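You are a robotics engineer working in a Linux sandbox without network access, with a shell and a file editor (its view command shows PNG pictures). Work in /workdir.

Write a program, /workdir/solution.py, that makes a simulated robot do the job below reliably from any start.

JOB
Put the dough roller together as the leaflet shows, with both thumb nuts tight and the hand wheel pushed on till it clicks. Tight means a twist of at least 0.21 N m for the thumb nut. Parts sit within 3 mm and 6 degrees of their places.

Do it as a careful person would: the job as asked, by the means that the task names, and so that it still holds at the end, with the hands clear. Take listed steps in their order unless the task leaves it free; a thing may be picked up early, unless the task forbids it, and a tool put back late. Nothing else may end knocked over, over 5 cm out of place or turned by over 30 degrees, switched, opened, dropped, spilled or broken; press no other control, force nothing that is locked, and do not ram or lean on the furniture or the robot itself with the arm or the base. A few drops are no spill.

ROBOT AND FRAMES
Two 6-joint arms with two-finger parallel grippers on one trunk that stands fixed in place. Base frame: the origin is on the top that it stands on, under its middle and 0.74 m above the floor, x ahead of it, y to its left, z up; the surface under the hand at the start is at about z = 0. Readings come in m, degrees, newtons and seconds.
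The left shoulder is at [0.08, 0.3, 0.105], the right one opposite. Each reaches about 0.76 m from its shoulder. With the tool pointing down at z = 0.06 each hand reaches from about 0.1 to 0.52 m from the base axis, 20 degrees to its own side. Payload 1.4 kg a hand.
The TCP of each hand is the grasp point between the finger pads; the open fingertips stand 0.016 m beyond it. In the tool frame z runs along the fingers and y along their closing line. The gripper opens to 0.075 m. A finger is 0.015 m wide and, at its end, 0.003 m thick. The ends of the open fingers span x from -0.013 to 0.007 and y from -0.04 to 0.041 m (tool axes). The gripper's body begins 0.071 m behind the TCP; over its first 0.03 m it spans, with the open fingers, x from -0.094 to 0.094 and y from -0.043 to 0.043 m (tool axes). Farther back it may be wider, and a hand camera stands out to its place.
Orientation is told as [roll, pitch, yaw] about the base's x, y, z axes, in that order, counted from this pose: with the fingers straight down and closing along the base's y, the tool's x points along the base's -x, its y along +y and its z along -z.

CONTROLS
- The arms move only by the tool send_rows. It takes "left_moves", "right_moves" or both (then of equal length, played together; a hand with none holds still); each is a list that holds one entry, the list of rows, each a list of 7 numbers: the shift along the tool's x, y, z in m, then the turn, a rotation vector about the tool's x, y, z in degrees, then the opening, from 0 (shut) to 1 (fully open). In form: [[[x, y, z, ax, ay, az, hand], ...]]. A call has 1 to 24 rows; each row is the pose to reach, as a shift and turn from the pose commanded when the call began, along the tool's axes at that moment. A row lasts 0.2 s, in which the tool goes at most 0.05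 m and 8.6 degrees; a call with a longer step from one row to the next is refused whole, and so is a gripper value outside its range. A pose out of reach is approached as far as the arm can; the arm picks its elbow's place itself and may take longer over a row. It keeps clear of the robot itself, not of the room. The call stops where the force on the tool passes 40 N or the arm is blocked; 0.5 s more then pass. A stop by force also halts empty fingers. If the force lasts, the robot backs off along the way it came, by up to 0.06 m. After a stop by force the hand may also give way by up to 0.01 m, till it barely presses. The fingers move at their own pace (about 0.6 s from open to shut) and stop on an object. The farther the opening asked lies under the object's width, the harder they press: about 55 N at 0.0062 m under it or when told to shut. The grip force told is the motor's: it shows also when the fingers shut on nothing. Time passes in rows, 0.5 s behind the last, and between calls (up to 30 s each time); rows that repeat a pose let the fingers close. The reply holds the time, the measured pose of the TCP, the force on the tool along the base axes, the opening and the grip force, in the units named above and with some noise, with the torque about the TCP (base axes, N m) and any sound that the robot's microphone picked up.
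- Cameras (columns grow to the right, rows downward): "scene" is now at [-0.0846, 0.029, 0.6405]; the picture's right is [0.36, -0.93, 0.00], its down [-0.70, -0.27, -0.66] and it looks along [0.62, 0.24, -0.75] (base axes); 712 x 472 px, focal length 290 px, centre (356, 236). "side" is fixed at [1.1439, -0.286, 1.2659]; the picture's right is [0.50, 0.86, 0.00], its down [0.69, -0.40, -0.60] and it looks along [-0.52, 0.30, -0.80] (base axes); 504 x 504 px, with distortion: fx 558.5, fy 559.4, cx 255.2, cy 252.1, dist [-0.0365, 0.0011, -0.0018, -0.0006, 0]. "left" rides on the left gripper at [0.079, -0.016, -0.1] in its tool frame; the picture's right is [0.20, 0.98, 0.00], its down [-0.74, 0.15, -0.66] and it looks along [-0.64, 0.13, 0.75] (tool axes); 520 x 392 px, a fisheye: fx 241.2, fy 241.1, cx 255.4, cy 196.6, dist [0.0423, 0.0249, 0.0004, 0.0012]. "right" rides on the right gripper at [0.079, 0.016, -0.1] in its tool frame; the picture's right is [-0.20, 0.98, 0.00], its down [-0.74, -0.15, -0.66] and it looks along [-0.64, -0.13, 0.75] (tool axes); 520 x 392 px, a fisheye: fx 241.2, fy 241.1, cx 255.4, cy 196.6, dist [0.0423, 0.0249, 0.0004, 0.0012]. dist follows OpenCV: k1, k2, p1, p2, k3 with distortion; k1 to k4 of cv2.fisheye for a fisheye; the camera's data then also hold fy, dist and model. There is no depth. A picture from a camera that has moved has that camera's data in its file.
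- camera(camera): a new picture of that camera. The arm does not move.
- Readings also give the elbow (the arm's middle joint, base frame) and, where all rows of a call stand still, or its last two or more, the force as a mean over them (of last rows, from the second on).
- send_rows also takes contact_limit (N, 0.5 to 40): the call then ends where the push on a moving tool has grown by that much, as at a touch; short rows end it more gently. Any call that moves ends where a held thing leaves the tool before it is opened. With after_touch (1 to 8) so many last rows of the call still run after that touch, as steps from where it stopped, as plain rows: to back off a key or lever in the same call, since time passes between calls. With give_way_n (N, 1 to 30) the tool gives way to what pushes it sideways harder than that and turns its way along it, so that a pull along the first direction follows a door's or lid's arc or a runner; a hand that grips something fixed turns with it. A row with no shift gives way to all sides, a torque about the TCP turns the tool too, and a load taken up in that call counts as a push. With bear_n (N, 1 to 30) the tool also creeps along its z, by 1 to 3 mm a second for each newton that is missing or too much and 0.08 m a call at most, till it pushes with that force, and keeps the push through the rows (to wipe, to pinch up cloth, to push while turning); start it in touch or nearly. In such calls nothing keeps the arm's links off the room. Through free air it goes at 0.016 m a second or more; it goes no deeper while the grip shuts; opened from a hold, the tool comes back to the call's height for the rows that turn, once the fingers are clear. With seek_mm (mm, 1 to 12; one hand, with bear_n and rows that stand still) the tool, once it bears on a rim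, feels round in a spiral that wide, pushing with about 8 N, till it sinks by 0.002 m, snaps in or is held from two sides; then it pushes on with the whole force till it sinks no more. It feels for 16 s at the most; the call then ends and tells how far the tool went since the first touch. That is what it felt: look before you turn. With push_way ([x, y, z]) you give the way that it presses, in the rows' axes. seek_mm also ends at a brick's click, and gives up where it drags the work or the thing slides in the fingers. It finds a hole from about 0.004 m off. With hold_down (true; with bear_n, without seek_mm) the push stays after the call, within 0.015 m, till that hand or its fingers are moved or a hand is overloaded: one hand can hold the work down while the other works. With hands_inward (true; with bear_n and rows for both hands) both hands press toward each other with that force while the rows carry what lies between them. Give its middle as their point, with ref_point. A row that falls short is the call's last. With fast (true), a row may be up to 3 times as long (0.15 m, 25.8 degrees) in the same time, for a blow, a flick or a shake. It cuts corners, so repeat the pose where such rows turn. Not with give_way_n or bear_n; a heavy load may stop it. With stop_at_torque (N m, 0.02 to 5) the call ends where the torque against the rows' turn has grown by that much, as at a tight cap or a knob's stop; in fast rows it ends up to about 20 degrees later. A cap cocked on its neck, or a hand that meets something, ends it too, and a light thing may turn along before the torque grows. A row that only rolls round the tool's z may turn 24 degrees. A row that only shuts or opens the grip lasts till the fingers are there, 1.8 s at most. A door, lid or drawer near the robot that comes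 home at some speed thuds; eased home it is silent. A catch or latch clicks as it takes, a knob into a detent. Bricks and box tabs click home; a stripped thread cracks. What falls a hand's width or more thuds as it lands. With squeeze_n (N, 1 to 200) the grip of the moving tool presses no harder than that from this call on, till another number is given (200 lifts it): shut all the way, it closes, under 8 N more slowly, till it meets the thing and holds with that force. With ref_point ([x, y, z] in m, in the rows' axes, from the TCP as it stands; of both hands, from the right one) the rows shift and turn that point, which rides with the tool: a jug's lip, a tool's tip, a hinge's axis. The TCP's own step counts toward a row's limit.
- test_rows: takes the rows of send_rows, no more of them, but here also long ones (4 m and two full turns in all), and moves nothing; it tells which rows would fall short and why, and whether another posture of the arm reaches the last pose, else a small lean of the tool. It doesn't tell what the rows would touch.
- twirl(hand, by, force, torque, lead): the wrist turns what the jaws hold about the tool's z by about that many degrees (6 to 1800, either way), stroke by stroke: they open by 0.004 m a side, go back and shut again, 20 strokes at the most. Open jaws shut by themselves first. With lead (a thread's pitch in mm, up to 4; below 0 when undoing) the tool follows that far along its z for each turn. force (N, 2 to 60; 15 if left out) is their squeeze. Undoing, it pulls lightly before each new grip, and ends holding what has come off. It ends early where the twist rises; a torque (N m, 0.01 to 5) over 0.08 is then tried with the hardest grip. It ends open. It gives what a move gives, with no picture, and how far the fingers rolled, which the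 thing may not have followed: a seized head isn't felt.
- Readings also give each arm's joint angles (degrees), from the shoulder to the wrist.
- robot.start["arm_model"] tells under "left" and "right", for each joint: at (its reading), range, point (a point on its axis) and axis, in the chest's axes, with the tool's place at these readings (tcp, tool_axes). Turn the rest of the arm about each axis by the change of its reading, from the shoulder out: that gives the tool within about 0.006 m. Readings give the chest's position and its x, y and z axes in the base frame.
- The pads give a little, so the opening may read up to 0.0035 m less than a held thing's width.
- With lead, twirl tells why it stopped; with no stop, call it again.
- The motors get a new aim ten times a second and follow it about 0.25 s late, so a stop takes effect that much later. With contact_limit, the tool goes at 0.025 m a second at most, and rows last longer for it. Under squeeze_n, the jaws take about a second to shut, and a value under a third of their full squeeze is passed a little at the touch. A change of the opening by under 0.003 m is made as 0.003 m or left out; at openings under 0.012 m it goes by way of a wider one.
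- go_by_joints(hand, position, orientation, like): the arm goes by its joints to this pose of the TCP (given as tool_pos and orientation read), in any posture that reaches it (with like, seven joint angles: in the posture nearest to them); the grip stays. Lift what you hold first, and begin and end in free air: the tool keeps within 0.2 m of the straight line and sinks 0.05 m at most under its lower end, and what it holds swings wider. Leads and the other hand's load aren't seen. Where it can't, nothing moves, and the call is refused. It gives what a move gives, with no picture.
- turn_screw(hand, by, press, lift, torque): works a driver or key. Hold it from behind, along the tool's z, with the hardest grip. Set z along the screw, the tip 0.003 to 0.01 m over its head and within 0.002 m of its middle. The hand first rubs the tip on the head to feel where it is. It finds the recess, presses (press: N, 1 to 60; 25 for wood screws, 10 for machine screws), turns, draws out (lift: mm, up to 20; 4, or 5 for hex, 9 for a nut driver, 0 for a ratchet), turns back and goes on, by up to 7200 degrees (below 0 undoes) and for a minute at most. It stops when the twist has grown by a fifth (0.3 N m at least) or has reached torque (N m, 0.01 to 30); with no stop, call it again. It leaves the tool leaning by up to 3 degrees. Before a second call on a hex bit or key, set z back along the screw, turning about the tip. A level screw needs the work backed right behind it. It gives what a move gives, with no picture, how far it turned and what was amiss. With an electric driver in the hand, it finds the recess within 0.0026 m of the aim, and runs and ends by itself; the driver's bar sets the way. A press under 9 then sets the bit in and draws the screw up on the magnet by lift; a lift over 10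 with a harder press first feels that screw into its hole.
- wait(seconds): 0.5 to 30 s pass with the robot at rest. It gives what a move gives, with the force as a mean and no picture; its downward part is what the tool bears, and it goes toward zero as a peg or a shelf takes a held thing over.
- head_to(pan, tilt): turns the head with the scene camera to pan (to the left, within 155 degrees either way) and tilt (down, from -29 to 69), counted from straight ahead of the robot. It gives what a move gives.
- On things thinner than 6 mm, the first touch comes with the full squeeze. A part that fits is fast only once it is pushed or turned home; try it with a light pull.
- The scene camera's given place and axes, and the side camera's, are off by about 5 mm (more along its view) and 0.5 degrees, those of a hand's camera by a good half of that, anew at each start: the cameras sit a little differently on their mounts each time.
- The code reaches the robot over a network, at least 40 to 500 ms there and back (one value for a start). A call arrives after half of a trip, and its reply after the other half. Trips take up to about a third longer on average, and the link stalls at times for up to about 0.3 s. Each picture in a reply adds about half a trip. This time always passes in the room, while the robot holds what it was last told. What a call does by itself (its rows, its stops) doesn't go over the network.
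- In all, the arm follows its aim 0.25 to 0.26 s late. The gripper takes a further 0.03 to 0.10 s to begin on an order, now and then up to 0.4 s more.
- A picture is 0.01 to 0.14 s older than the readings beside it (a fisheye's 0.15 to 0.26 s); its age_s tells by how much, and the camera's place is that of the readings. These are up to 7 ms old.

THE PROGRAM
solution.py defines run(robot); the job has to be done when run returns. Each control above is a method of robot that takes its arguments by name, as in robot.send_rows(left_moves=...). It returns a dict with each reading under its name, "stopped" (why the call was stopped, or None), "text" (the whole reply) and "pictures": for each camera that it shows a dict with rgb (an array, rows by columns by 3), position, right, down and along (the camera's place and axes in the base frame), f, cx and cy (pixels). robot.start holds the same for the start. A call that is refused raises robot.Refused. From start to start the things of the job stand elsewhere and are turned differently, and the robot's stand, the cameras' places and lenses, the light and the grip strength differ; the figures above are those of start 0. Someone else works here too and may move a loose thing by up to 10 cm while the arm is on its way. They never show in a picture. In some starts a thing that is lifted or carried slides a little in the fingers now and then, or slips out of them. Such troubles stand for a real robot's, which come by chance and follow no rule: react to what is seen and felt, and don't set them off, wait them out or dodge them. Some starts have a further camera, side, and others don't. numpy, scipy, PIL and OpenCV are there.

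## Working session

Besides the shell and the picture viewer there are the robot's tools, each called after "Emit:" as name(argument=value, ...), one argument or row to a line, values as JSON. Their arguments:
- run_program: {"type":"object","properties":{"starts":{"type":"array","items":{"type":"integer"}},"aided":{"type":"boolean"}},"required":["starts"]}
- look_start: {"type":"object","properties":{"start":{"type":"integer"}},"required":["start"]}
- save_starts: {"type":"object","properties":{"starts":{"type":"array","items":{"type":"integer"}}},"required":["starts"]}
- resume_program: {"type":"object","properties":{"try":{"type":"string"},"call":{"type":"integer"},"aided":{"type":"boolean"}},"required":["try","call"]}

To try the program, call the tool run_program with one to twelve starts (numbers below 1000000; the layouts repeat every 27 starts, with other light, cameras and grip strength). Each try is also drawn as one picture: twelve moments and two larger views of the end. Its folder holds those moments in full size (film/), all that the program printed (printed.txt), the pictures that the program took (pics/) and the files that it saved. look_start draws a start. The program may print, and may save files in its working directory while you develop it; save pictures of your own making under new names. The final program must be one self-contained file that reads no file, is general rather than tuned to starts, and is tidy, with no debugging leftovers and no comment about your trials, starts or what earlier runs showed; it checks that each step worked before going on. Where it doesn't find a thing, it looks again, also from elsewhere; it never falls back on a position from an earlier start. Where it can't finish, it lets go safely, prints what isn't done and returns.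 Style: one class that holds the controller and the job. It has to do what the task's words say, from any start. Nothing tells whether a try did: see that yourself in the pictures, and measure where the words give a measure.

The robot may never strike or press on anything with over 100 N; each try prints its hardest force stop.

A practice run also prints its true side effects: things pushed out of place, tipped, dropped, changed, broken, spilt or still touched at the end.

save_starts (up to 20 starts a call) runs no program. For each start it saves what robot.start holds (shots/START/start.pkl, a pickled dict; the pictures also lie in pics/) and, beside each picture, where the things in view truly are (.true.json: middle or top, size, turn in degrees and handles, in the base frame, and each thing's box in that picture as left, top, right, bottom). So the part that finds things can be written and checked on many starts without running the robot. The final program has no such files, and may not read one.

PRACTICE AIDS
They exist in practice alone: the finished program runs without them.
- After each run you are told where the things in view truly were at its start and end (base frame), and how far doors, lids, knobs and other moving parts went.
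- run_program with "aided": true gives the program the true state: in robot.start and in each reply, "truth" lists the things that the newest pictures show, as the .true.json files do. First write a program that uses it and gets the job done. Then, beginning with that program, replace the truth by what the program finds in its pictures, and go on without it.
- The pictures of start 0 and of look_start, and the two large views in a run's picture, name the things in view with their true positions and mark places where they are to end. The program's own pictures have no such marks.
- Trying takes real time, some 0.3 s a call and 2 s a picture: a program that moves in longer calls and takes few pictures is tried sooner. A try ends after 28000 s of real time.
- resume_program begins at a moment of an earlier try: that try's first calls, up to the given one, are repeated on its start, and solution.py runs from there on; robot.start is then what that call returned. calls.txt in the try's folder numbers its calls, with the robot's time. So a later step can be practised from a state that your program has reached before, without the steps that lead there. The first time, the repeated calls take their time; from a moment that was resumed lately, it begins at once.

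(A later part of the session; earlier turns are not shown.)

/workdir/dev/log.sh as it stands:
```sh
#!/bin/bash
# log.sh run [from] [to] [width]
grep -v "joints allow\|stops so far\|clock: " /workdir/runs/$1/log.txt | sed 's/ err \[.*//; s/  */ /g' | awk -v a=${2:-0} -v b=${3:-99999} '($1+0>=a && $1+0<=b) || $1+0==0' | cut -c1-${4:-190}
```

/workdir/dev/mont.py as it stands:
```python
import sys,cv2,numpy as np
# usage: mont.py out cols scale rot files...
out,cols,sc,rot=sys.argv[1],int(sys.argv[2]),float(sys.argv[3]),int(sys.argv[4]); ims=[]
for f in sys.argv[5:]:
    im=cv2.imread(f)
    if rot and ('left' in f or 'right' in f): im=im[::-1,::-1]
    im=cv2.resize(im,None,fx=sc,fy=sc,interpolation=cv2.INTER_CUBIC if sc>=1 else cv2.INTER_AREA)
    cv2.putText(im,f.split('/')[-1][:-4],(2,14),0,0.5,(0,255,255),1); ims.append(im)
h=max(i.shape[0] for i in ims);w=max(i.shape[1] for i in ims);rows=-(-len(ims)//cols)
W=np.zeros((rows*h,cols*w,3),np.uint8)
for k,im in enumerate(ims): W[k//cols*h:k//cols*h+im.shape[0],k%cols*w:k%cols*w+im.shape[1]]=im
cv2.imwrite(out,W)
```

Emit:
run_program(
  starts=[78,79,80,81,82,83,84,85,86,88],
)

```text
start 78: the program ran to its end; ended at 3603 s after 1046 calls; force stops 0; side effects: none; picture: runs/036_start78/film.png
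truly, at the start (base frame, m): 
truly, at the end (base frame, m): 
  25 TEXT send_rows heard: thud
  25 TEXT DROP bearing [421.89 338.95 312.42] in frame [ 62.   123.39 312.42]
  26 LOST bearing w 0.0 at [408.86 337.74 330.12]
  27 HUNT bearing [421.89 338.95 312.42]
 373 HUNT bearing [-394.92  690.45   15.11]
 590 HUNT bearing [541.23 681.71   9.68]
 679 STOPPED send_rows stopped in row 8 (left hand): the held thing left the tool; the commanded pose is now the measured one
 681 LOST bearing w 0.0 at [199.4  169.93 216.26]
 682 HUNT bearing [220.86 166.74 201.73]
 757 TEXT DROP block [206.06  16.06  51.23] in frame [-154.37 -199.15   51.23]
 758 LOST block w 0.0 at [207.09  15.49  91.92]
 759 HUNT block [206.06  16.06  51.23]
 773 STOPPED send_rows stopped in row 8 (right hand): the held thing left the tool; the commanded pose is now the measured one
 775 LOST block w 0.0 at [ 89.49 -60.41  85.85]
 776 HUNT block [ 87.01 -61.97  45.83]
 817 TEXT send_rows heard: thud
 817 TEXT DROP block [324.41  34.69 197.45] in frame [ -35.99 -180.72  197.45]
 818 LOST block w 0.0 at [325.52  59.2  194.55]
 819 HUNT block [324.41  34.69 197.45]
 916 HUNT cap [183.31 -81.72   0.28]
1033 STOPPED send_rows stopped in row 6 (right hand): the held thing left the tool; the commanded pose is now the measured one
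1033 TEXT send_rows heard: thud
1035 LOST cap w 0.0 at [ 358.73 -141.89  159.07]
1036 HUNT cap [ 361.35 -139.22  133.81]

start 79: the program ran to its end; ended at 1478 s after 524 calls; force stops 0; side effects: none; picture: runs/036_start79/film.png
truly, at the start (base frame, m): 
truly, at the end (base frame, m): bronze bush middle [0.38, 0.005, 0.06], turned 83.0 degrees; bronze bush middle [0.408, 0.232, 0.127], turned -97.0 degrees; gap block middle [0.409, 0.232, 0.094], turned -98.0 degrees; bronze bush middle [0.408, 0.233, 0.06], turned 83.0 degrees; bronze bush middle [0.38, 0.004, 0.127], turned -96.0 degrees; gap block middle [0.38, 0.004, 0.094], turned 83.0 degrees; long roller middle [0.393, 0.113, 0.069], turned -7.0 degrees; short roller middle [0.395, 0.123, 0.116], turned -7.0 degrees; top bridge middle [0.314, 0.143, 0.085], turned -62.0 degrees; feed board middle [0.287, -0.091, 0.006], turned 172.0 degrees; feed board middle [0.615, -0.113, 0.006], turned -69.0 degrees; thumb nut middle [0.144, -0.24, 0.009], turned -35.0 degrees; thumb nut middle [0.48, -0.087, 0.009], turned 8.0 degrees; hand wheel middle [0.38, -0.215, 0.052], turned -168.0 degrees; roller rest middle [0.374, 0.397, 0.011], turned -116.0 degrees
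  39 STOPPED send_rows stopped in row 16 (right hand): the held thing left the tool; the commanded pose is now the measured one
  39 TEXT send_rows heard: thud
  41 LOST bearing w 0.0 at [270.86 -16.17 143.6 ]
  42 HUNT bearing [272.23 -15.89 121.42]
 103 HUNT bearing [296.46 -53.53  14.29]
 116 TEXT send_rows heard: thud
 116 TEXT DROP bearing [246.47   5.96 108.01] in frame [-139.8  -129.12  108.01]
 117 LOST bearing w 0.0 at [253.09  12.49 127.32]
 118 HUNT bearing [246.57   6.06 108.01]
 214 TEXT send_rows heard: thud
 214 TEXT DROP block [400.87 -30.39 224.94] in frame [  17.73 -147.65  224.94]
 215 LOST block w 0.0 at [389.67 -34.45 262.83]
 216 HUNT block [400.93 -30.52 224.97]
 398 TEXT DROP bridge [394.14 118.47 213.79] in frame [ -5.92  -0.52 213.79]
 399 LOST bridge w 0.0 at [390.4  100.95 238.91]
 400 HUNT bridge [394.17 118.37 213.89]
Stopped: no bridge was found. Not done: bridge, nut, nut, plate, plate, wheel.

start 80: the program ran to its end; ended at 231 s after 82 calls; force stops 0; side effects: none; picture: runs/036_start80/film.png
truly, at the start (base frame, m): 
truly, at the end (base frame, m): 
  76 HUNT bearing [ 141.32 -287.95    0.85]
Stopped: the bearing can't be reached. Not done: bearing, drive roller, block, block, upper roller, cap, cap, bridge, nut, nut, plate, plate, wheel.

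start 81: the program ran to its end; ended at 1258 s after 415 calls; force stops 0; side effects: none; picture: runs/036_start81/film.png
truly, at the start (base frame, m): 
truly, at the end (base frame, m): bronze bush middle [0.385, 0.374, 0.06], turned 94.0 degrees; bronze bush middle [0.385, 0.376, 0.127], turned -86.0 degrees; gap block middle [0.4, 0.146, 0.094], turned 94.0 degrees; bronze bush middle [0.366, 0.07, 0.018], turned 132.0 degrees; bronze bush middle [0.399, 0.145, 0.06], turned 94.0 degrees; gap block middle [0.385, 0.375, 0.094], turned 94.0 degrees; long roller middle [0.393, 0.254, 0.069], turned 4.0 degrees; short roller middle [0.393, 0.266, 0.116], turned 4.0 degrees; top bridge middle [0.318, 0.702, 0.011], turned -164.0 degrees; feed board middle [0.297, 0.027, 0.006], turned 4.0 degrees; feed board middle [0.62, 0.002, 0.006], turned 99.0 degrees; thumb nut middle [0.545, -0.24, 0.009], turned -101.0 degrees; thumb nut middle [0.44, 0.044, 0.009], turned -177.0 degrees; hand wheel middle [0.491, -0.059, 0.052], turned 169.0 degrees; roller rest middle [0.23, 0.507, 0.011], turned -82.0 degrees
  50 TEXT send_rows heard: thud
  50 TEXT DROP bearing [413.36 141.39 176.31] in frame [   3.87 -118.05  176.31]
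  51 LOST bearing w 0.0 at [408.31 141.4  194.62]
  63 HUNT bearing [413.36 141.39 176.31]
 179 TEXT DROP block [255.42 102.81  47.74] in frame [-156.25 -146.26   47.74]
 180 LOST block w 0.0 at [252.29 104.96  89.04]
 181 HUNT block [256.   102.5   47.94]
 215 HUNT block [153.63 190.61   0.29]
 288 TEXT send_rows heard: thud
 288 TEXT DROP cap [322.63 120.69 156.83] in frame [ -88.02 -132.8   156.83]
 289 LOST cap w 0.0 at [314.09 124.34 181.26]
 290 HUNT cap [322.63 120.79 156.73]
 330 HUNT cap [481.2  -32.68  16.8 ]
Stopped: no cap was found. Not done: cap, bridge, nut, nut, plate, plate, wheel.

start 82: the program ran to its end; ended at 2015 s after 787 calls; force stops 0; side effects: dr bridge was dropped, not set down; dr board0 was dropped, not set down; dr top bush0 was dropped, not set down; picture: runs/036_start82/film.png
truly, at the start (base frame, m): 
truly, at the end (base frame, m): bronze bush middle [0.396, 0.298, 0.06], turned 89.0 degrees; bronze bush middle [0.392, 0.068, 0.127], turned -90.0 degrees; gap block middle [0.396, 0.299, 0.094], turned 89.0 degrees; bronze bush middle [0.396, 0.299, 0.127], turned 89.0 degrees; bronze bush middle [0.392, 0.068, 0.06], turned 89.0 degrees; gap block middle [0.392, 0.067, 0.094], turned -91.0 degrees; long roller middle [0.394, 0.176, 0.069], turned -1.0 degrees; short roller middle [0.394, 0.19, 0.116], turned -1.0 degrees; top bridge middle [0.395, 0.183, 0.149], turned 89.0 degrees; feed board middle [0.462, 0.182, 0.084], turned -92.0 degrees; feed board middle [0.325, 0.184, 0.084], turned -91.0 degrees; thumb nut middle [0.424, 0.297, 0.162], turned 44.0 degrees; thumb nut middle [0.42, 0.067, 0.162], turned 125.0 degrees; hand wheel middle [0.418, -0.152, 0.052], turned -176.0 degrees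; roller rest middle [0.302, 0.448, 0.011], turned -71.0 degrees; wheel rest middle [0.414, -0.132, 0.014], turned -86.0 degrees
  31 TEXT send_rows heard: thud
  31 TEXT DROP bearing [284.87  77.7   95.94] in frame [-120.24 -113.51   95.94]
  32 LOST bearing w 0.0 at [280.73  83.45 118.86]
  33 HUNT bearing [285.07  77.81  95.94]
  99 TEXT send_rows heard: thud
  99 TEXT DROP bearing [ 362.88 -212.57  107.38] in frame [ -37.32 -402.42  107.38]
 100 LOST bearing w 0.0 at [ 356.09 -209.29  107.04]
 101 HUNT bearing [ 362.88 -212.57  107.38]
 156 HUNT bearing [163.44  11.5    0.03]
 239 TEXT send_rows heard: thud, thud
 239 TEXT DROP block [389.95 306.8  234.59] in frame [-19.06 117.33 234.59]
 240 LOST block w 0.0 at [376.96 306.84 272.47]
 241 HUNT block [389.95 306.9  234.59]
 295 TEXT DROP block [239.26 178.92  30.86] in frame [-167.56  -13.09   30.86]
 296 LOST block w 0.0 at [236.45 173.36  73.93]
 297 HUNT block [239.19 179.36  31.05]
 376 TEXT send_rows heard: thud
 376 TEXT DROP cap [388.7    3.74 134.01] in frame [ -15.17 -185.71  134.01]
 377 LOST cap w 0.0 at [384.22   3.51 158.74]
 378 HUNT cap [388.6    3.73 134.01]
 456 TEXT DROP bridge [377.28 696.93 141.55] in frame [-38.35 507.19 141.55]
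 457 LOST bridge w 0.0 at [372.12 691.43 164.39]
 458 HUNT bridge [377.28 696.93 141.45]
 698 TEXT DROP plate [321.35  54.78 239.82] in frame [ -83.38 -135.82  239.82]
 699 LOST plate w 0.0 at [313.99  55.38 257.77]
 700 HUNT plate [321.25  54.77 239.82]
 746 TEXT DROP plate [158.78 143.76 141.97] in frame [-247.43  -49.61  141.97]
 747 LOST plate w 0.0 at [161.03 134.38 161.56]
 748 HUNT plate [158.78 143.66 141.87]
 755 HUNT plate [112.82 185.01  47.63]

start 83: the program ran to its end; ended at 1180 s after 427 calls; force stops 0; side effects: none; picture: runs/036_start83/film.png
truly, at the start (base frame, m): 
truly, at the end (base frame, m): bronze bush middle [0.311, 0.36, 0.113], turned -79.0 degrees; gap block middle [0.31, 0.36, 0.08], turned 101.0 degrees; bronze bush middle [0.301, 0.432, 0.013], turned -102.0 degrees; bronze bush middle [0.352, 0.134, 0.127], turned -79.0 degrees; gap block middle [0.353, 0.134, 0.094], turned 101.0 degrees; long roller middle [0.333, 0.241, 0.064], turned 10.0 degrees; short roller middle [0.331, 0.251, 0.11], turned 11.0 degrees; top bridge middle [0.386, 0.26, 0.089], turned -79.0 degrees; feed board middle [0.323, 0.041, 0.006], turned 5.0 degrees; feed board middle [0.615, -0.054, 0.006], turned -180.0 degrees; thumb nut middle [0.515, 0.083, 0.009], turned 12.0 degrees; thumb nut middle [0.623, 0.131, 0.009], turned -102.0 degrees; hand wheel middle [0.433, -0.095, 0.052], turned -173.0 degrees; roller rest middle [0.135, 0.503, 0.011], turned -89.0 degrees; dough roller leaflet middle [0.528, 0.428, 0.133], turned -76.0 degrees
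  33 TEXT DROP bearing [308.05 365.48 163.82] in frame [ -2.23 115.87 163.82]
  34 LOST bearing w 0.0 at [306.81 365.15 190.69]
  38 PUSH bearing [ -0.22 116.97  75.73]
 183 TEXT DROP block [349.65 143.01 149.4 ] in frame [  -4.2  -110.46  149.4 ]
 302 TEXT send_rows heard: thud
 302 TEXT DROP bridge [382.89 265.25 303.18] in frame [ 51.93   3.12 303.18]
 303 LOST bridge w 0.0 at [378.41 248.07 326.06]
 304 HUNT bridge [385.01 264.92 304.82]
Stopped: no bridge was found. Not done: bridge, nut, nut, plate, plate, wheel.

start 84: the program ran to its end; ended at 1613 s after 558 calls; force stops 0; side effects: none; picture: runs/036_start84/film.png
truly, at the start (base frame, m): 
truly, at the end (base frame, m): bronze bush middle [0.409, 0.092, 0.06], turned 96.0 degrees; bronze bush middle [0.408, 0.092, 0.127], turned -84.0 degrees; gap block middle [0.408, 0.092, 0.094], turned 95.0 degrees; bronze bush middle [0.385, 0.322, 0.06], turned 96.0 degrees; bronze bush middle [0.384, 0.322, 0.127], turned -84.0 degrees; gap block middle [0.384, 0.322, 0.094], turned 96.0 degrees; long roller middle [0.398, 0.202, 0.069], turned 6.0 degrees; short roller middle [0.396, 0.212, 0.116], turned 6.0 degrees; top bridge middle [0.375, 0.224, 0.148], turned -88.0 degrees; feed board middle [0.39, -0.03, 0.006], turned 7.0 degrees; feed board middle [0.436, -0.304, 0.006], turned 3.0 degrees; thumb nut middle [0.251, -0.2, 0.009], turned 110.0 degrees; thumb nut middle [0.235, 0.03, 0.009], turned -73.0 degrees; hand wheel middle [0.489, -0.136, 0.052], turned -161.0 degrees; roller rest middle [0.34, 0.443, 0.011], turned -89.0 degrees
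  57 TEXT send_rows heard: thud
  57 TEXT DROP bearing [ 540.24 -214.29  108.53] in frame [  93.99 -432.07  108.53]
  58 LOST bearing w 0.0 at [ 530.62 -215.2   128.25]
  59 HUNT bearing [ 540.44 -215.16  108.43]
 145 TEXT send_rows heard: thud
 145 TEXT DROP block [419.07 325.91 211.49] in frame [ 28.25 117.63 211.49]
 146 LOST block w 0.0 at [409.55 324.87 251.02]
 147 HUNT block [419.07 325.91 211.49]
 193 TEXT DROP block [348.17 248.76 177.57] in frame [-50.11  48.08 177.57]
 194 LOST block w 0.0 at [353.94 237.17 199.79]
 195 HUNT block [348.15 248.75 177.58]
 212 HUNT block [169.65 178.01  23.59]
 316 TEXT send_rows heard: thud
 316 TEXT DROP cap [386.04 271.95 210.  ] in frame [-10.09  67.3  210.  ]
 317 LOST cap w 0.0 at [379.23 272.5  240.49]
 318 HUNT cap [386.04 271.95 210.  ]
 351 HUNT cap [429.17 273.72  21.81]
 369 HUNT cap [524.56 344.01  11.98]
 432 TEXT send_rows heard: thud
 432 TEXT DROP bridge [379.83 207.2  257.37] in frame [-22.83   3.51 257.37]
 433 LOST bridge w 0.0 at [377.21 192.87 279.49]
 434 HUNT bridge [380.29 207.27 257.56]
Stopped: no bridge was found. Not done: bridge, nut, nut, plate, plate, wheel.

start 85: the program ran to its end; ended at 1085 s after 497 calls; force stops 1, the hardest at 256 N; side effects: none; picture: runs/036_start85/film.png
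truly, at the start (base frame, m): 
truly, at the end (base frame, m): 
  31 TEXT DROP bearing [424.89 190.29 180.81] in frame [ 17.16  -5.57 180.81]
  32 LOST bearing w 0.0 at [421.87 191.8  199.29]
  33 HUNT bearing [424.98 190.48 180.81]
  73 TEXT send_rows heard: thud
  73 TEXT DROP bearing [249.04 300.11 103.76] in frame [-148.76  118.73  103.76]
  74 LOST bearing w 0.0 at [241.45 301.39 128.38]
  75 HUNT bearing [249.03 300.08 103.84]
 153 TEXT send_rows heard: thud
 153 TEXT DROP block [283.35 111.73 109.8 ] in frame [-130.52  -71.87  109.8 ]
 154 LOST block w 0.0 at [281.32 112.41 150.08]
 155 HUNT block [283.64 112.02 109.8 ]
 177 HUNT block [118.18 101.1   -0.22]
 212 TEXT DROP block [ 359.72 -300.07   28.25] in frame [ -89.26 -488.66   28.25]
 213 LOST block w 0.0 at [ 359.55 -319.76   61.28]
 214 HUNT block [ 359.72 -300.07   28.25]
 302 TEXT DROP cap [383.29 309.74 221.81] in frame [-14.18 116.97 221.81]
 303 LOST cap w 0.0 at [376.79 309.53 249.35]
 304 HUNT cap [383.34 309.84 221.9 ]
 436 STOPPED go_by_joints stopped (left hand): the arm was blocked (hand on the other arm); the commanded pose is now the measured one
 437 STOPPED send_rows stopped in row 6 (right hand): the force on the tool passed its limit at 256 N (the readings are from after the stop); the commanded pose is now the measured one
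Stopped: the right arm is stuck. Not done: cap, cap, bridge, nut, nut, plate, plate, wheel.

start 86: the program ran to its end; ended at 3602 s after 1399 calls; force stops 0; side effects: dr top bush1 is still touched; picture: runs/036_start86/film.png
truly, at the start (base frame, m): 
truly, at the end (base frame, m): bronze bush middle [0.296, 0.364, 0.06], turned 103.0 degrees; bronze bush middle [0.296, 0.363, 0.127], turned -78.0 degrees; gap block middle [0.296, 0.364, 0.094], turned -76.0 degrees; bronze bush middle [0.346, 0.138, 0.06], turned -77.0 degrees; bronze bush middle [0.293, 0.363, 0.155], turned 103.0 degrees; gap block middle [0.346, 0.139, 0.094], turned 103.0 degrees; long roller middle [0.323, 0.245, 0.069], turned 13.0 degrees; short roller middle [0.32, 0.257, 0.116], turned 13.0 degrees; top bridge middle [0.152, 0.77, 0.011], turned -159.0 degrees; feed board middle [0.174, -0.066, 0.006], turned -172.0 degrees; feed board middle [0.522, 0.153, 0.006], turned -99.0 degrees; thumb nut middle [0.378, 0.067, 0.009], turned 77.0 degrees; thumb nut middle [0.278, -0.188, 0.009], turned -75.0 degrees; hand wheel middle [0.418, -0.087, 0.052], turned -176.0 degrees; dough roller leaflet middle [0.485, 0.526, 0.133], turned -78.0 degrees; roller rest middle [0.154, 0.537, 0.011], turned -54.0 degrees
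  57 TEXT send_rows heard: thud
  57 TEXT DROP bearing [342.88 132.65 245.89] in frame [  -9.02 -124.33  245.89]
  58 LOST bearing w 0.0 at [333.56 127.78 265.21]
  59 HUNT bearing [342.88 132.65 245.89]
  91 HUNT bearing [614.74  13.69   2.55]
  96 HUNT bearing [624.61  12.    15.49]
 214 TEXT send_rows heard: thud
 214 TEXT DROP block [443.32  67.06 137.3 ] in frame [  75.03 -209.94  137.3 ]
 215 LOST block w 0.0 at [442.93  67.51 175.25]
 216 HUNT block [443.32  67.06 137.3 ]
 277 TEXT DROP cap [305.02 372.72 172.19] in frame [  5.49 118.27 172.19]
 278 LOST cap w 0.0 at [303.76 372.2  200.24]
 279 HUNT cap [305.02 372.72 172.19]

start 88: the program ran to its end; ended at 249 s after 84 calls; force stops 0; side effects: none; picture: runs/036_start88/film.png
truly, at the start (base frame, m): 
truly, at the end (base frame, m): 
  28 TEXT DROP bearing [439.48 197.12 162.46] in frame [-10.65 103.56 162.46]
  29 LOST bearing w 0.0 at [437.45 197.38 184.4 ]
  30 HUNT bearing [439.48 197.12 162.46]
  67 HUNT bearing [454.04  51.87   4.32]
Stopped: the bearing can't be reached. Not done: bearing, drive roller, block, block, upper roller, cap, cap, bridge, nut, nut, plate, plate, wheel.
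```

```bash
cd /workdir; dev/log.sh 036_start85 300 445 | grep -v "trim\|sight" | cut -c1-190 | head -90
```

```text
 300 picked True F [-2. 5. -3.] w 25.0
 300 put_in
 300 route left 2 to [-0. 13. 72. 81. 2. -0.]
 302 TEXT DROP cap [383.29 309.74 221.81] in frame [-14.18 116.97 221.81]
 303 LOST cap w 0.0 at [376.79 309.53 249.35]
 304 HUNT cap [383.34 309.84 221.9 ]
 304 look_at cap [383.34 309.84 0. ]
 304 route left 1 to [ 9. -28. 136. 32. -46. 104.]
 306 look_at cap [383.34 309.84 0. ]
 306 route left 5 to [ 17. 6. 105. 65. 1. -98.]
 310 known wheel(509,-147) plate(208,118) plate(429,-14) nut(654,-52) nut(579,50) bridg(345,661) cap(417,-153) beari(200,283)
 310 chose merit -3.9 reach -0.0 in 0.3 s
 310 pick right cap at [ 417.06 -153.87 0.49] yaw -10 merit -3.95 z [ 0.5 0. -0.87] up [0.02 0.02 1. ] stop (array([0.12, 0.1 ]), array([0., 0., 1.]))
 310 route left 1 to [100. 20. 62. 80. 0. 0.]
 311 route right 1 to [ 28. 9. 108. 37. -20. 34.]
 313 confirm True cap True [ 417.42 -155.89 0.75] up [0.04 0.01 1. ]
 317 picked True F [-0. -1. -2.] w 25.0
 317 put_down
 317 route right 2 to [ 82. 14. 106. 30. 1. -8.]
 319 held q 0.92 n 204 [ 1.48 -0. -1.56 -0.27 0.24 0.39]
 321 let_go
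 324 chose merit -2.4 reach 0.0 in 0.0 s
 324 pick left cap at [121.1 110.35 -0.22] yaw 90 merit -2.40 z [-0.17 0. -0.98] up [0. 0. 1.] stop None
 324 route right 1 to [-100. 20. 62. 80. 0. 0.]
 326 route left 2 to [-78. -16. 128. 54. -1. 16.]
 329 confirm True cap True [127.77 103.4 0.18] up [-0.03 0.01 1. ]
 333 picked True F [ 0. 1. -1.] w 25.0
 333 put_in
 333 route left 2 to [ 0. 14. 71. 82. 2. -0.]
 335 held q 0.79 n 155 [ 0.13 0.47 -1.45 -0.51 1.88 1.1 ]
 337 held q 0.86 n 168 [ 0.13 0.01 -0.22 0.04 -0.36 -0.08]
 339 held q 0.81 n 158 [-0.29 0.15 0.32 -0.25 -0.18 -0.08]
 341 held q 0.83 n 162 [ 0.19 0. -0.01 -0.25 1.06 0.13]
 342 let_down from [-0.07 -1.17 42.28 0.1 -3.14 -0.16]
 344 held q 0.70 n 166 [ 4.04 -0. -4.5 -0.09 16.31 -0.9 ]
 344 wiggle from [ 8.92 -1.2 35.94 -1.87 14.33 0.31] F [-1. 0. 16.] w 25.2
 347 held q 0.76 n 158 [-0.56 -0.06 -3.67 -0.33 1.61 -0.35]
 347 let_down False at [13.28 -3.95 38.67 -1.71 -4.89 2.2 ] F [-9. -1. 10.] w 25.2
 349 held q 0.74 n 167 [ 0.22 -0.17 -0.39 0.13 0.1 0.17]
 351 held q 0.74 n 158 [ 0.1 -0.01 -0.16 -0.13 -0.2 0.21]
 353 held q 0.73 n 151 [-0.34 0.11 -0.03 -0.21 -0.67 0.13]
 355 held q 0.73 n 157 [ 1.76 0.24 0.43 -0.24 4.5 -1.4 ]
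 356 let_down from [12.14 -3.5 41.01 -0.76 -5.99 0.09]
 358 held q 0.78 n 165 [ 2.25 -0.26 0.9 0.56 6.83 0.58]
 358 wiggle from [13.43 -2.89 34.84 -1.5 3.4 -0.67] F [-11. 0. 15.] w 25.2
 361 held q 0.88 n 195 [ 0.61 -0.02 -0.95 0.15 5.17 0.06]
 361 let_down False at [12.58 -3.63 37.17 -1.51 -1.39 0.46] F [-8. -1. 11.] w 25.2
 363 held q 0.90 n 186 [-0.18 -0.01 0.31 0.13 0.06 0.08]
 365 held q 0.90 n 191 [-0.15 0.05 0.19 0.09 0.03 -0.4 ]
 367 held q 0.89 n 189 [-0.05 0.02 0.1 0.04 0.03 -0.11]
 369 held q 0.88 n 186 [ 0.07 -0.02 -0.04 0.05 0.03 0.02]
 370 let_down from [12.01 -4.24 39.41 -0.76 -4.73 -0.31]
 372 held q 0.84 n 173 [ 0.03 -0.04 -0.64 -0.19 -0.5 0.25]
 372 wiggle from [12.22 -5.45 33.96 -0.48 -2.7 -0.38] F [-15. -0. 14.] w 25.2
 375 held q 0.89 n 182 [ 0.62 -0.06 -0.51 0.08 2.77 0.2 ]
 375 let_down False at [12.62 -3.59 37.22 -1.47 -2.83 -0.08] F [-10. -1. 9.] w 25.2
 377 held q 0.84 n 183 [-0.03 0.07 0.06 -0.07 0.03 -0.16]
 379 held q 0.87 n 183 [-0.03 0.03 0. -0.12 -0.14 -0.1 ]
 381 held q 0.86 n 188 [-0.09 0.02 0.12 0.07 0.07 -0.08]
 383 held q 0.88 n 185 [ 0.02 -0.03 -0.06 -0.05 -0.02 0.04]
 384 let_down from [11.38 -3.34 38.49 -0.54 -4.7 -0.65]
 386 held q 0.88 n 190 [ 0.13 -0.02 -0.23 0.18 0.6 -0.03]
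 386 wiggle from [14.25 -2.86 35.04 -0.97 -1.98 -0.67] F [-15. -1. 14.] w 25.2
 389 held q 0.84 n 177 [ 0.07 -0.02 -0.19 -0.13 0.06 0.03]
 389 let_down False at [12.98 -3.6 37.77 -1.29 -5.73 0.4 ] F [-8. -1. 10.] w 25.2
 391 held q 0.86 n 181 [ 0.08 0.05 0.01 -0.08 0.24 0.13]
 395 held q 0.85 n 184 [-0.06 -0.04 0.09 0.28 0.03 -0.11]
 399 held q 0.84 n 181 [-0.1 -0.01 0.11 0.14 -0.04 -0.09]
 401 held q 0.86 n 187 [-0.19 0. 0.1 0.07 -0.29 -0.06]
 402 let_down from [11.14 -3.72 38.63 -0.61 -4.02 -0.28]
 404 held q 0.80 n 173 [ 1.43 0.04 -1.06 -0.63 4.25 0.22]
 404 wiggle from [12.29 -3.16 34.1 -0.53 2.7 0.2 ] F [-12. -2. 14.] w 25.2
 407 held q 0.86 n 165 [-0.13 -0.04 -0.05 0.31 0.5 -0.3 ]
 407 let_down False at [11.22 -4. 38.09 -1.99 -5.07 -0.06] F [-8. -1. 8.] w 25.2
 409 put_down
 409 route left 3 to [-57. -59. 166. 20. -26. 24.]
 410 REACH ["left hand out of reach, approached as far as the arm can: row 19 (row 19: the arm would meet the robot's body; short by 0.005 m and 1.0 degrees)"]
 413 held q 0.90 n 193 [ 0.07 -0.2 -0.71 0.12 -0.67 -0.05]
 414 REACH ["left hand out of reach, approached as far as the arm can: row 6 (row 6: the arm would meet the robot's body; short by 0.004 m and 1.0 degrees)"]
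 417 let_go
 420 put False
 420 chose merit -2.5 reach 0.0 in 0.0 s
 420 pick left cap at [131.61 100.61 0.18] yaw 90 merit -2.46 z [-0.17 0. -0.98] up [-0.03 0.01 1. ] stop None
 420 route left 2 to [-75. -15. 128. 52. -2. 19.]
 421 REACH ["left hand out of reach, approached as far as the arm can: row 2 (row 2: the arm would meet the robot's body; short by 0.015 m and 6.0 degrees)"]
 423 route left 1 to [-75. -15. 128. 52. -2. 19.]
 424 REACH ["left hand out of reach, approached as far as the arm can: row 1 (row 1: the arm would meet the robot's body; short by 0.005 m and 2.0 degrees)"]
 426 TRAVEL FAILED [-75.14 -14.62 128.14 51.8 -1.81 19.08] [-55.54 -53.15 159.81 28.18 -22.19 27.19]
 426 picked False F [-4. -0. 2.] w 41.3
 426 chose merit -4.0 reach 0.0 in 0.3 s
```

```bash
cd /workdir && dev/log.sh 036_start80 0 90 300 | grep -v "trim" | cut -c1-300 | head -90
```

```text
 0 sight left frame q 0.74 n 771 [-0.86 -0.3 0.1 -0.05 0.05 -0.03]
 1 route left 1 to [ -1. -15. 95. 82. 0. 0.]
 2 sight right frame q 0.74 n 147 [-0.17 0.54 0.41 -0. 0.01 -0.02]
 3 route right 1 to [ 1. -15. 95. 82. 0. 0.]
 4 search ['bearing', 'drive roller']
 4 route left 1 to [100. 20. 62. 80. 0. 0.]
 5 route right 1 to [-130. 20. 62. 80. 0. 0.]
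 6 route left 1 to [145. 45. 25. 80. 0. 0.]
 9 tins [array([ 704., -519.]), array([ 466., -483.])]
 9 known wheel(278,-232) plate(282,-93) plate(230,-407) block(-27,-348) block(128,-58) beari(127,-229) cap(191,-186) cap(190,-241) beari(336,-343) nut(540,-9) nut(14,-138)
 9 route left 1 to [145. 45. 25. 80. 0. 0.]
 12 tins [array([ 704., -519.]), array([ 466., -483.])]
 12 known wheel(278,-232) plate(282,-93) plate(230,-407) block(-27,-348) block(128,-58) beari(127,-229) cap(191,-186) cap(190,-241) beari(336,-343) nut(540,-9) nut(14,-138) upper(328,415) drive(338,337) bridg(439,536)
 12 missing {}
 12 ===== bearing [ 0. 116. 50.] clock 33.2 real 68
 12 look_at bearing [ 127.2 -229.91 0. ]
 12 route left 2 to [-71. 42. 60. 52. -9. -78.]
 16 sight left bearing q 0.93 n 167 [-1.4 -1.36 0.79 -2.32 0.89 0.21]
 16 confirm True bearing True [ 125.8 -231.27 0.79] up [-0.04 0.01 1. ]
 16 look_at bearing [ 336.05 -343.52 0. ]
 16 route left 3 to [100. 20. 62. 80. 0. 0.]
 18 route right 2 to [ 15. 11. 110. 54. -33. -44.]
 21 sight right bearing q 0.92 n 147 [ 1.09 5.16 0.02 0.13 -3.29 1.96]
 21 confirm True bearing True [ 337.14 -338.36 0.02] up [-0.05 -0.04 1. ]
 21 chose merit -2.2 reach -0.0 in 4.2 s
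 21 pick right bearing at [ 337.14 -338.36 0.02] yaw 145 merit -2.19 z [-0.09 0. -1. ] up [-0.05 -0.04 1. ] stop (array([0.16, 0.1 ]), array([0., 0., 1.]))
 21 route right 3 to [-11. 1. 116. 53. -3. 23.]
 24 sight right bearing q 0.93 n 179 [-1.82 -2.61 0.05 -1.72 2.06 0.24]
 24 confirm True bearing True [ 335.32 -340.97 0.07] up [-0.03 0.01 1. ]
 28 picked True F [ 3. -1. -1.] w 25.0
 28 put_down
 28 route right 3 to [ 83. 30. 82. 67. 3. -99.]
 32 held q 0.87 n 162 [ 1.59 0.12 -0.72 -0.64 2.98 -0.24]
 34 let_go
 37 chose merit -0.7 reach 0.0 in 0.7 s
 37 pick left bearing at [159.42 102.67 -0.22] yaw 0 merit -0.69 z [ 0.26 0. -0.97] up [0. 0. 1.] stop None
 37 route right 3 to [-100. 20. 62. 80. 0. 0.]
 40 route left 5 to [-66. -15. 129. 57. 12. -71.]
 43 sight left bearing q 0.86 n 148 [ -1.61 -11.06 0.16 -0.31 -0.6 -0.43]
 43 confirm True bearing True [157.81 91.61 -0.06] up [ 0.01 -0.01 1. ]
 48 picked True F [ 0. -0. -2.] w 25.0
 48 put_in
 48 route left 1 to [-19. 5. 84. 74. -0. -10.]
 50 held q 0.79 n 152 [ 1.05 0.06 -1.62 0.24 1.53 0.22]
 50 sight left frame q 0.83 n 1141 [ 0. 0. -0. -0. -0. -0.]
 52 held q 0.84 n 161 [ 0.04 0.13 -0.14 -0.06 -0.08 -0.25]
 52 sight left frame q 0.85 n 1270 [ 0. -0. 0. 0. -0. -0.]
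 55 held q 0.83 n 159 [ 0.05 0.07 -0.06 -0.33 -0.3 0.01]
 55 sight left frame q 0.85 n 1265 [ 0. 0. -0. 0. 0. 0.]
 55 let_down from [-0.6 0.28 95.3 0.27 -1.71 -0.78]
 57 held q 0.85 n 135 [-0.33 0.16 0.21 -0.15 -1.42 -0.46]
 57 sight left frame q 0.82 n 1288 [ 0. 0.01 -0. -0. 0. 0. ]
 59 held q 0.83 n 63 [ 0.08 -0.24 -0.23 -0.31 0.19 -0.29]
 59 sight left frame q 0.85 n 1097 [ 0. 0. 0. -0. 0. 0.]
 59 let_down True at [-0.14 -0.54 18.19 0.37 -0.23 0.15] F [ 0. -2. 2.] w 25.0
 59 let_go
 63 put True
 64 sight left frame q 0.84 n 1328 [ 0. -0. -0. 0. 0. -0.]
 64 inspect bearing q [0.93 0.67 0.65 0.68 0.6 0.35 0.32 0.33 0.27 0.25 0.26 0.27 0.24 0.24 0.14 0.19] n 88 [-0.04 -0.11 -0.26 1.3 -0.1 -0.34]
 64 check True
 64 ===== bearing [ 0. -116. 50.] clock 173.8 real 330
 64 chose merit -inf reach -inf in 1.7 s
 64 shove [ 125.8 -231.27]
 64 route left 3 to [100. 20. 62. 80. 0. 0.]
 66 route right 2 to [ 58. -8. 130. 74. 10. -52.]
 69 sight right bearing q 0.86 n 169 [ 2.36 6.97 0.24 2.32 -0.06 -0.24]
 69 confirm True bearing True [ 128.16 -224.3 1.03] up [-0. 0.01 1. ]
 76 pulled True
 76 HUNT bearing [ 141.32 -287.95 0.85]
 76 look_at bearing [ 141.32 -287.95 0. ]
 76 route right 2 to [ -2. -26. 132. 72. -2. 26.]
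 79 known wheel(278,-232) plate(282,-93) plate(230,-407) block(-27,-348) block(128,-58) nut(540,-9) upper(328,415) drive(338,337) bridg(439,536) beari(190,-241) beari(191,-186) nut(14,-138) beari(129,-265)
 79 chose merit -inf reach -inf in 1.9 s
 79 shove [ 129.08 -265.51]
 79 pulled False
 79 route right 1 to [-100. 20. 62. 80. 0. 0.]
 80 route left 1 to [ 75. -15. 95. 82. 0. 0.]
 81 route right 1 to [-75. -15. 95. 82. 0. 0.]
 82 END fitted 1 clock 230.8 real 418
```

```bash
cd /workdir && dev/log.sh 036_start85 426 500 | grep -v "trim\|sight" | cut -c1-230 | head -40; dev/log.sh 031_start53 0 160 300 | grep -v "trim\|sight\|held\|route" | cut -c1-200 | head -70
```

```text
 426 TRAVEL FAILED [-75.14 -14.62 128.14 51.8 -1.81 19.08] [-55.54 -53.15 159.81 28.18 -22.19 27.19]
 426 picked False F [-4. -0. 2.] w 41.3
 426 chose merit -4.0 reach 0.0 in 0.3 s
 426 pick right cap at [131.61 100.61 0.18] yaw 90 merit -3.98 z [ 0.26 0. -0.97] up [-0.03 0.01 1. ] stop (array([0.12, 0.06]), array([0., 0., 1.]))
 426 route left 2 to [100. 20. 62. 80. 0. 0.]
 427 REACH ["left hand out of reach, approached as far as the arm can: row 1 (row 1: the arm would meet the robot's body; short by 0.004 m and 1.0 degrees)"]
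 429 route right 2 to [81. 29. 78. 60. -1. -9.]
 431 REACH ['right hand out of reach, approached as far as the arm can: row 8 (row 8: the arm would meet the other arm; short by 0.036 m and 5.0 degrees)']
 433 route right 1 to [81. 29. 78. 60. -1. -9.]
 434 REACH ['right hand out of reach, approached as far as the arm can: row 2 (row 2: the arm would meet the other arm; short by 0.018 m and 3.0 degrees)']
 436 STOPPED go_by_joints stopped (left hand): the arm was blocked (hand on the other arm); the commanded pose is now the measured one
 436 TRAVEL FAILED [80.92 29.43 77.82 60.22 -0.56 -9.46] [69.75 27.88 77.63 60.59 -2.55 -9.3 ]
 436 picked False F [-0. -0. -0.] w 41.0
 436 chose merit -4.3 reach -0.3 in 0.3 s
 436 pick left cap at [131.61 100.61 0.18] yaw 90 merit -4.32 z [ 0.34 -0. -0.94] up [-0.03 0.01 1. ] stop (array([0.12, 0.06]), array([0., 0., 1.]))
 436 route right 2 to [-100. 20. 62. 80. 0. 0.]
 437 STOPPED send_rows stopped in row 6 (right hand): the force on the tool passed its limit at 256 N (the readings are from after the stop); the commanded pose is now the measured one
 439 route left 1 to [-80. 14. 106. 74. 5. 14.]
 440 REACH ["left hand out of reach, approached as far as the arm can: row 2 (row 2: the arm would meet the robot's body; short by 0.011 m and 8.0 degrees)"]
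 442 route left 1 to [-80. 14. 106. 74. 5. 14.]
 443 REACH ["left hand out of reach, approached as far as the arm can: row 1 (row 1: the arm would meet the robot's body; short by 0.004 m and 2.0 degrees)"]
 445 TRAVEL FAILED [-79.8 14.38 105.76 74.43 4.87 14.44] [-54.69 -49.28 161.42 32.68 -20.21 31.51]
 445 picked False F [-5. 2. 7.] w 40.8
 445 chose merit -4.6 reach -0.5 in 0.4 s
 445 pick right cap at [131.61 100.61 0.18] yaw 90 merit -4.61 z [ 0.71 0. -0.71] up [-0.03 0.01 1. ] stop (array([0.12, 0.06]), array([0., 0., 1.]))
 445 route left 1 to [100. 20. 62. 80. 0. 0.]
 446 REACH ["left hand out of reach, approached as far as the arm can: row 1 (row 1: the arm would meet the robot's body; short by 0.005 m and 3.0 degrees)"]
 448 route right 1 to [ 78. 5. 120. 14. 5. -9.]
 449 route right 2 to [ 78. 5. 120. 14. 5. -9.]
 450 REACH ['right hand out of reach, approached as far as the arm can: row 3 (row 3: the arm would meet the other arm; short by 0.015 m and 3.0 degrees)']
 451 route right 2 to [-100. 20. 62. 80. 0. 0.]
 452 REACH ['right hand out of reach, approached as far as the arm can: row 4 (row 4: the arm would meet the other arm; short by 0.026 m and 4.0 degrees)']
 453 route left 1 to [100. 20. 62. 80. 0. 0.]
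 454 REACH ["left hand out of reach, approached as far as the arm can: row 2 (row 2: the arm would meet the robot's body; short by 0.02 m and 6.0 degrees)"]
 455 END fitted 6 clock 1082.3 real 2591
 4 search ['bearing', 'drive roller']
 10 tins [array([ 696., -505.]), array([ 465., -471.])]
 10 known drive(338,340) wheel(281,-224) plate(286,-86) plate(232,-397) block(-24,-337) cap(190,-231) cap(193,-178) beari(131,-222) beari(339,-335) nut(546,-2) nut(17,-130)
 12 tins [array([ 696., -505.]), array([ 465., -471.])]
 12 known drive(338,340) wheel(281,-224) plate(286,-86) plate(232,-397) block(-24,-337) cap(190,-231) cap(193,-178) beari(131,-222) beari(339,-335) nut(546,-2) nut(17,-130) upper(326,423) bridg(434,54
 17 tins [array([ 696., -505.]), array([ 465., -471.])]
 17 known drive(338,340) wheel(281,-224) plate(286,-86) plate(232,-397) block(-24,-337) cap(190,-231) cap(193,-178) beari(131,-222) beari(339,-335) nut(546,-2) nut(17,-130) upper(326,423) bridg(434,54
 17 missing {}
 17 ===== bearing [ 0. 116. 50.] clock 54.3 real 96
 17 look_at bearing [ 131.23 -222.57 0. ]
 22 confirm True bearing True [ 127.93 -218.23 -0.08] up [ 0. -0.06 1. ]
 22 look_at bearing [ 339.49 -335.82 0. ]
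 25 confirm True bearing True [ 335.5 -335.53 -0.08] up [ 0.01 -0.01 1. ]
 25 chose merit -2.2 reach -0.0 in 4.0 s
 25 pick right bearing at [ 335.5 -335.53 -0.08] yaw -34 merit -2.20 z [ 0. 0. -1.] up [ 0.01 -0.01 1. ] stop (array([0.16, 0.1 ]), array([0., 0., 1.]))
 27 confirm True bearing True [ 333.79 -333.33 -0.33] up [ 0.01 -0.01 1. ]
 31 picked True F [-0. -1. -3.] w 25.0
 31 put_down
 36 let_go
 39 chose merit -0.7 reach 0.0 in 1.0 s
 39 pick left bearing at [160.04 101.88 -0.22] yaw 45 merit -0.69 z [-0.26 0. -0.97] up [0. 0. 1.] stop None
 44 confirm True bearing True [164.18 95.9 0.06] up [ 0.01 -0.01 1. ]
 48 picked True F [-0. 1. -3.] w 25.0
 48 put_in
 52 let_down from [-0.46 0.46 94.4 -0.66 -1.32 0.31]
 56 let_down True at [-1.36 0.57 19.9 0.45 1.93 -0.3 ] F [-2. 0. -0.] w 25.0
 56 let_go
 60 put True
 61 inspect bearing q [0.93 0.77 0.66 0.58 0.62 0.4 0.38 0.31 0.41 0.44 0.33 0.34 0.36 0.32 0.27 0.19] n 83 [-0.03 0.92 0.55 1.6 -0.08 0.44]
 61 check True
 61 ===== bearing [ 0. -116. 50.] clock 180.7 real 351
 61 chose merit -6.1 reach -3.7 in 2.2 s
 61 shove [ 127.93 -218.23]
 61 pulled False
 61 pick right bearing at [ 127.93 -218.23 -0.08] yaw 77 merit -6.07 z [ 0. 0.26 -0.97] up [ 0. -0.06 1. ] stop (array([0.16, 0.14]), array([0., 0., 1.]))
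 66 confirm True bearing True [ 126.32 -219.82 0.16] up [ 0. -0.01 1. ]
 73 picked False F [-2. -2. -1.] w 63.0
 73 chose merit -8.7 reach -6.4 in 2.2 s
 73 shove [ 126.32 -219.82]
 73 pulled False
 73 pick right bearing at [ 126.32 -219.82 0.16] yaw 77 merit -8.68 z [ 0. 0.17 -0.98] up [ 0. -0.01 1. ] stop (array([0.16, 0.14]), array([0., 0., 1.]))
 75 confirm True bearing True [ 125.82 -219.84 0.29] up [-0.01 -0. 1. ]
 77 REACH ["right hand out of reach, approached as far as the arm can: row 5 (row 5: the arm would meet the robot's body; short by 0.005 m and 2.0 degrees)"]
 82 picked True F [ 1. -3. -1.] w 40.0
 82 put_down
 86 let_go
 89 chose merit -0.8 reach 0.0 in 0.3 s
 89 pick left bearing at [160.43 146.68 -0.22] yaw 68 merit -0.79 z [-0.34 0. -0.94] up [0. 0. 1.] stop None
 94 confirm True bearing True [167.05 141.89 0.04] up [0.02 0.01 1. ]
 98 picked True F [ 1. 2. -2.] w 25.0
 98 put_in
 111 let_down from [-0.48 0.74 93.6 0.87 -1.52 1.51]
 115 let_down True at [-1.28 0.97 17.46 0.94 1.43 1.1 ] F [ 1. -2. 2.] w 25.0
 115 let_go
 119 put True
 120 inspect bearing q [0.96 0.75 0.67 0.59 0.58 0.49 0.41 0.35 0.29 0.29 0.2 0.24 0.25 0.22 0.25 0.32] n 94 [-0.05 0.74 -0.13 1.47 -0.61 -0.01]
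 120 check True
 120 ===== drive roller [ 0. 0. 70.] clock 335.8 real 670
 120 chose merit -0.6 reach -0.0 in 0.2 s
 120 pick left drive roller at [338.69 340.54 34. ] yaw -87 merit -0.64 z [-0. -0.09 -1. ] up [0. 0. 1.] stop None
 123 confirm True drive roller True [328.67 340.12 33.87] up [ 0. -0. 1.]
 127 picked True F [-2. 0. -7.] w 43.2
 127 put_in
 135 let_down from [ 0.18 -0.46 14.77 -0.48 -0.69 -0.22]
 137 let_down True at [-1.24 -0.65 -0.55 0.89 1.79 -0.2 ] F [ 0. -1. -4.] w 43.2
 137 let_go
 141 put True
 142 inspect drive roller q [0.85 0.7 0.61] n 227 [-0.42 -0.77 -0.69 -0.01 0.01 -0.16]
 142 check True
 142 ===== block [ 0. 116. 70.] clock 383.0 real 772
```

```bash
cd /workdir && ls runs/036_start80/pics | grep png | tr '\n' ' '; python3 dev/mont.py tmp/m.png 2 1.2 0 runs/036_start80/pics/000_scene.png $(ls runs/036_start80/pics/*scene.png | sed -n 3p)
```

```text
000_left.png 000_right.png 000_scene.png 000_side.png 013_scene.png 017_scene.png 023_left.png 031_right.png 035_right.png 046_right.png 061_left.png 070_left.png 072_left.png 076_left.png 078_left.png 080_left.png 086_left.png 093_right.png 104_right.png 
```

View /workdir/tmp/m.png

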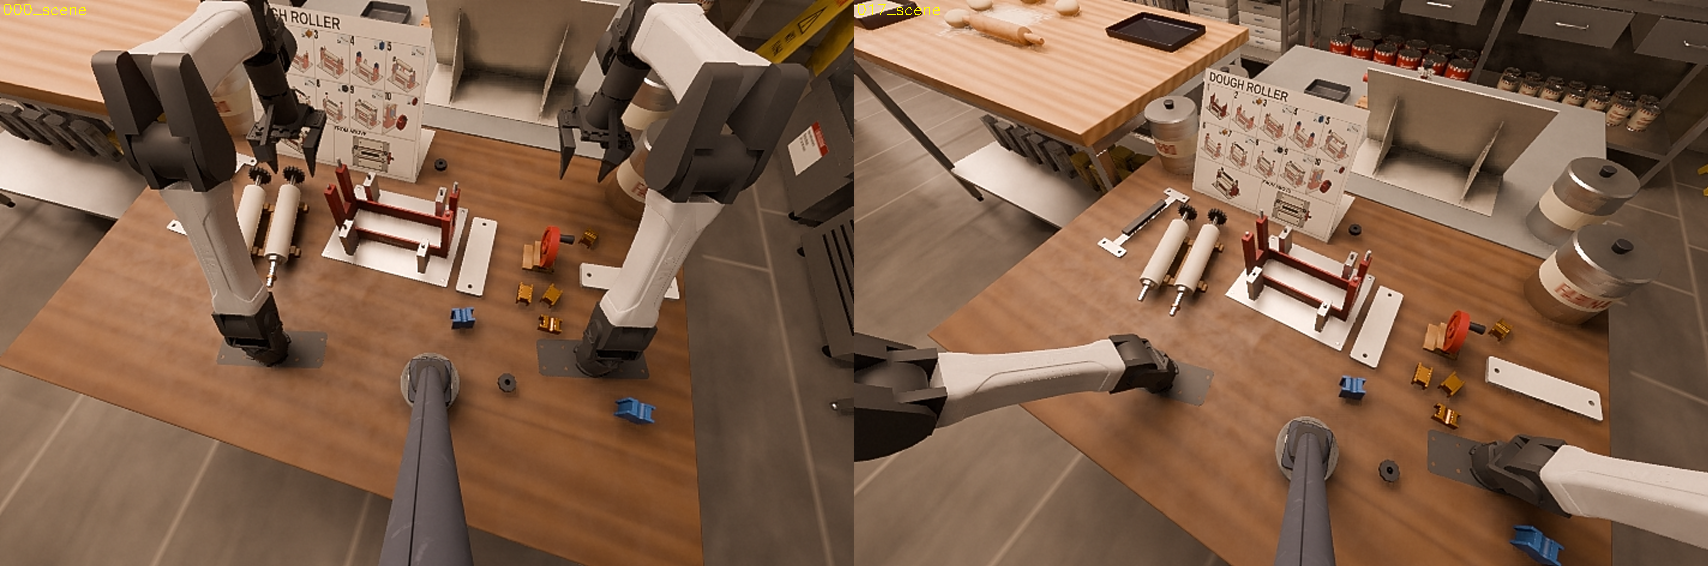

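```bash
cd /workdir && dev/log.sh 036_start83 30 52 300 | grep -v "trim" | cut -c1-260 | head -30; dev/log.sh 036_start83 52 300 300 | grep "inspect\|check\|=====" | cut -c1-220; ls runs/036_start83/o00[345]*; python3 dev/mont.py tmp/m.png 2 0.8 0 $(ls runs/036_start83/o00[345]* | head -6)
```

```text
 0 sight left frame q 0.78 n 1094 [ 0.17 -0.21 -0.06 -0.02 -0.01 0.01]
 30 picked True F [ 2. 1. -3.] w 24.8
 30 put_in
 30 route left 2 to [14. -5. 93. 78. -2. 5.]
 33 TEXT DROP bearing [308.05 365.48 163.82] in frame [ -2.23 115.87 163.82]
 34 LOST bearing w 0.0 at [306.81 365.15 190.69]
 36 sight left frame q 0.85 n 1185 [ 0.02 -0.02 0.02 0. 0. -0. ]
 36 inspect bearing q [0.42 0.39 0.39 0.38 0.43 0.38 0.44 0.5 0.4 0.31 0.18 0.36 0.35 0.27 0.27 0.21] n 21 None
 36 look_at bearing [308.05 365.48 163.82]
 36 route left 1 to [ 33. -41. 122. 52. -1. -106.]
 38 sight left frame q 0.83 n 749 [ 0.02 0. 0. 0. 0. -0. ]
 38 inspect bearing q [0.57 0.77 0.73 0.67 0.63 0.62 0.62 0.64 0.65 0.65 0.44 0.51 0.45 0.5 0.39 0.29] n 59 [-0.22 0.97 5.95 1.51 -0.39 0.05]
 38 PUSH bearing [ -0.22 116.97 75.73]
 38 route left 2 to [13. 8. 92. 82. -0. 5.]
 41 sight left frame q 0.86 n 1415 [ 0.01 -0.01 -0.01 0. -0. 0. ]
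 43 sight left frame q 0.87 n 1357 [-0. -0. 0. -0. 0. 0.]
 47 press [ 0. 0. -8.] moved [-0.41 -0.11 0.57 -0.03 0.2 0. ] False
 49 press [ 0. 0. -14.] moved [ 0.1 0.21 -0.08 0.01 -0.1 0.1 ] False
 50 look_at bearing [309.81 366.95 55.95]
 50 route left 2 to [ 34. -21. 122. 56. -3. -84.]
 53 inspect bearing q [0.68 0.43 0.39 0.39 0.27 0.31 0.27 0.28 0.23 0.17 0.15 0.2 0.24 0.19 0.17 0.25] n 85 [-0.2 0.2 -0.73 5.78 -0.44 0.05]
 53 check True
 53 ===== bearing [ 0. -116. 50.] clock 142.2 real 238
 117 inspect bearing q [0.91 0.73 0.7 0.65 0.59 0.54 0.49 0.4 0.38 0.3 0.24 0.24 0.23 0.35 0.32 0.33] n 95 [-0. -0.01 0.14 0.83 -0.29 0.16]
 117 check True
 117 ===== drive roller [ 0. 0. 70.] clock 287.2 real 520
 141 inspect drive roller q [0.59 0.76 0.77] n 172 [ 1.37 0.95 10.48 -0.39 -0. -0.22]
 143 inspect drive roller q [0.59 0.67 0.65] n 182 [-0.04 0.07 -3.72 -0.54 0. 0.17]
 143 check True
 143 ===== block [ 0. 116. 70.] clock 343.9 real 626
 172 inspect block q [0.57 0.5 0.43 0.39 0.34 0.26 0.29 0.28 0.3 0.22 0.17 0.16 0.16] n 102 [-0.11 0.16 0.2 -0.45 1.59 -0.09]
 172 check True
 172 ===== block [ 0. -116. 70.] clock 416.2 real 766
 213 inspect block q [0.79 0.67 0.5 0.48 0.45 0.33 0.38 0.3 0.31 0.3 0.26 0.21 0.19] n 124 [ 0.07 -1.12 1.08 -2.06 -0.3 0.32]
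 213 check True
 213 ===== upper roller [ 0. 0. 117.3] clock 519.7 real 963
 237 inspect upper roller q [0.74 0.57 0.64] n 189 [ 0.69 0.61 0.5 -1.7 -0. -0.24]
 237 check True
 237 ===== cap [ 0. 116. 117.3] clock 579.6 real 1069
 263 inspect cap q [0.57 0.5 0.42 0.44 0.42] n 99 [-0.34 0.06 2.49 0.7 -3.21 0.73]
 263 check True
 263 ===== cap [ 0. -116. 117.3] clock 641.6 real 1195
 291 inspect cap q [0.68 0.43 0.42 0.43 0.37] n 100 [-0.12 -0.69 -0.38 -0.82 -0.59 0.63]
 291 check True
 291 ===== bridge [ 0. 0. 138.1] clock 715.8 real 1367
runs/036_start83/o0036.jpg
runs/036_start83/o0038.jpg
runs/036_start83/o0041.jpg
runs/036_start83/o0043.jpg
runs/036_start83/o0053.jpg
runs/036_start83/o0057.jpg
```

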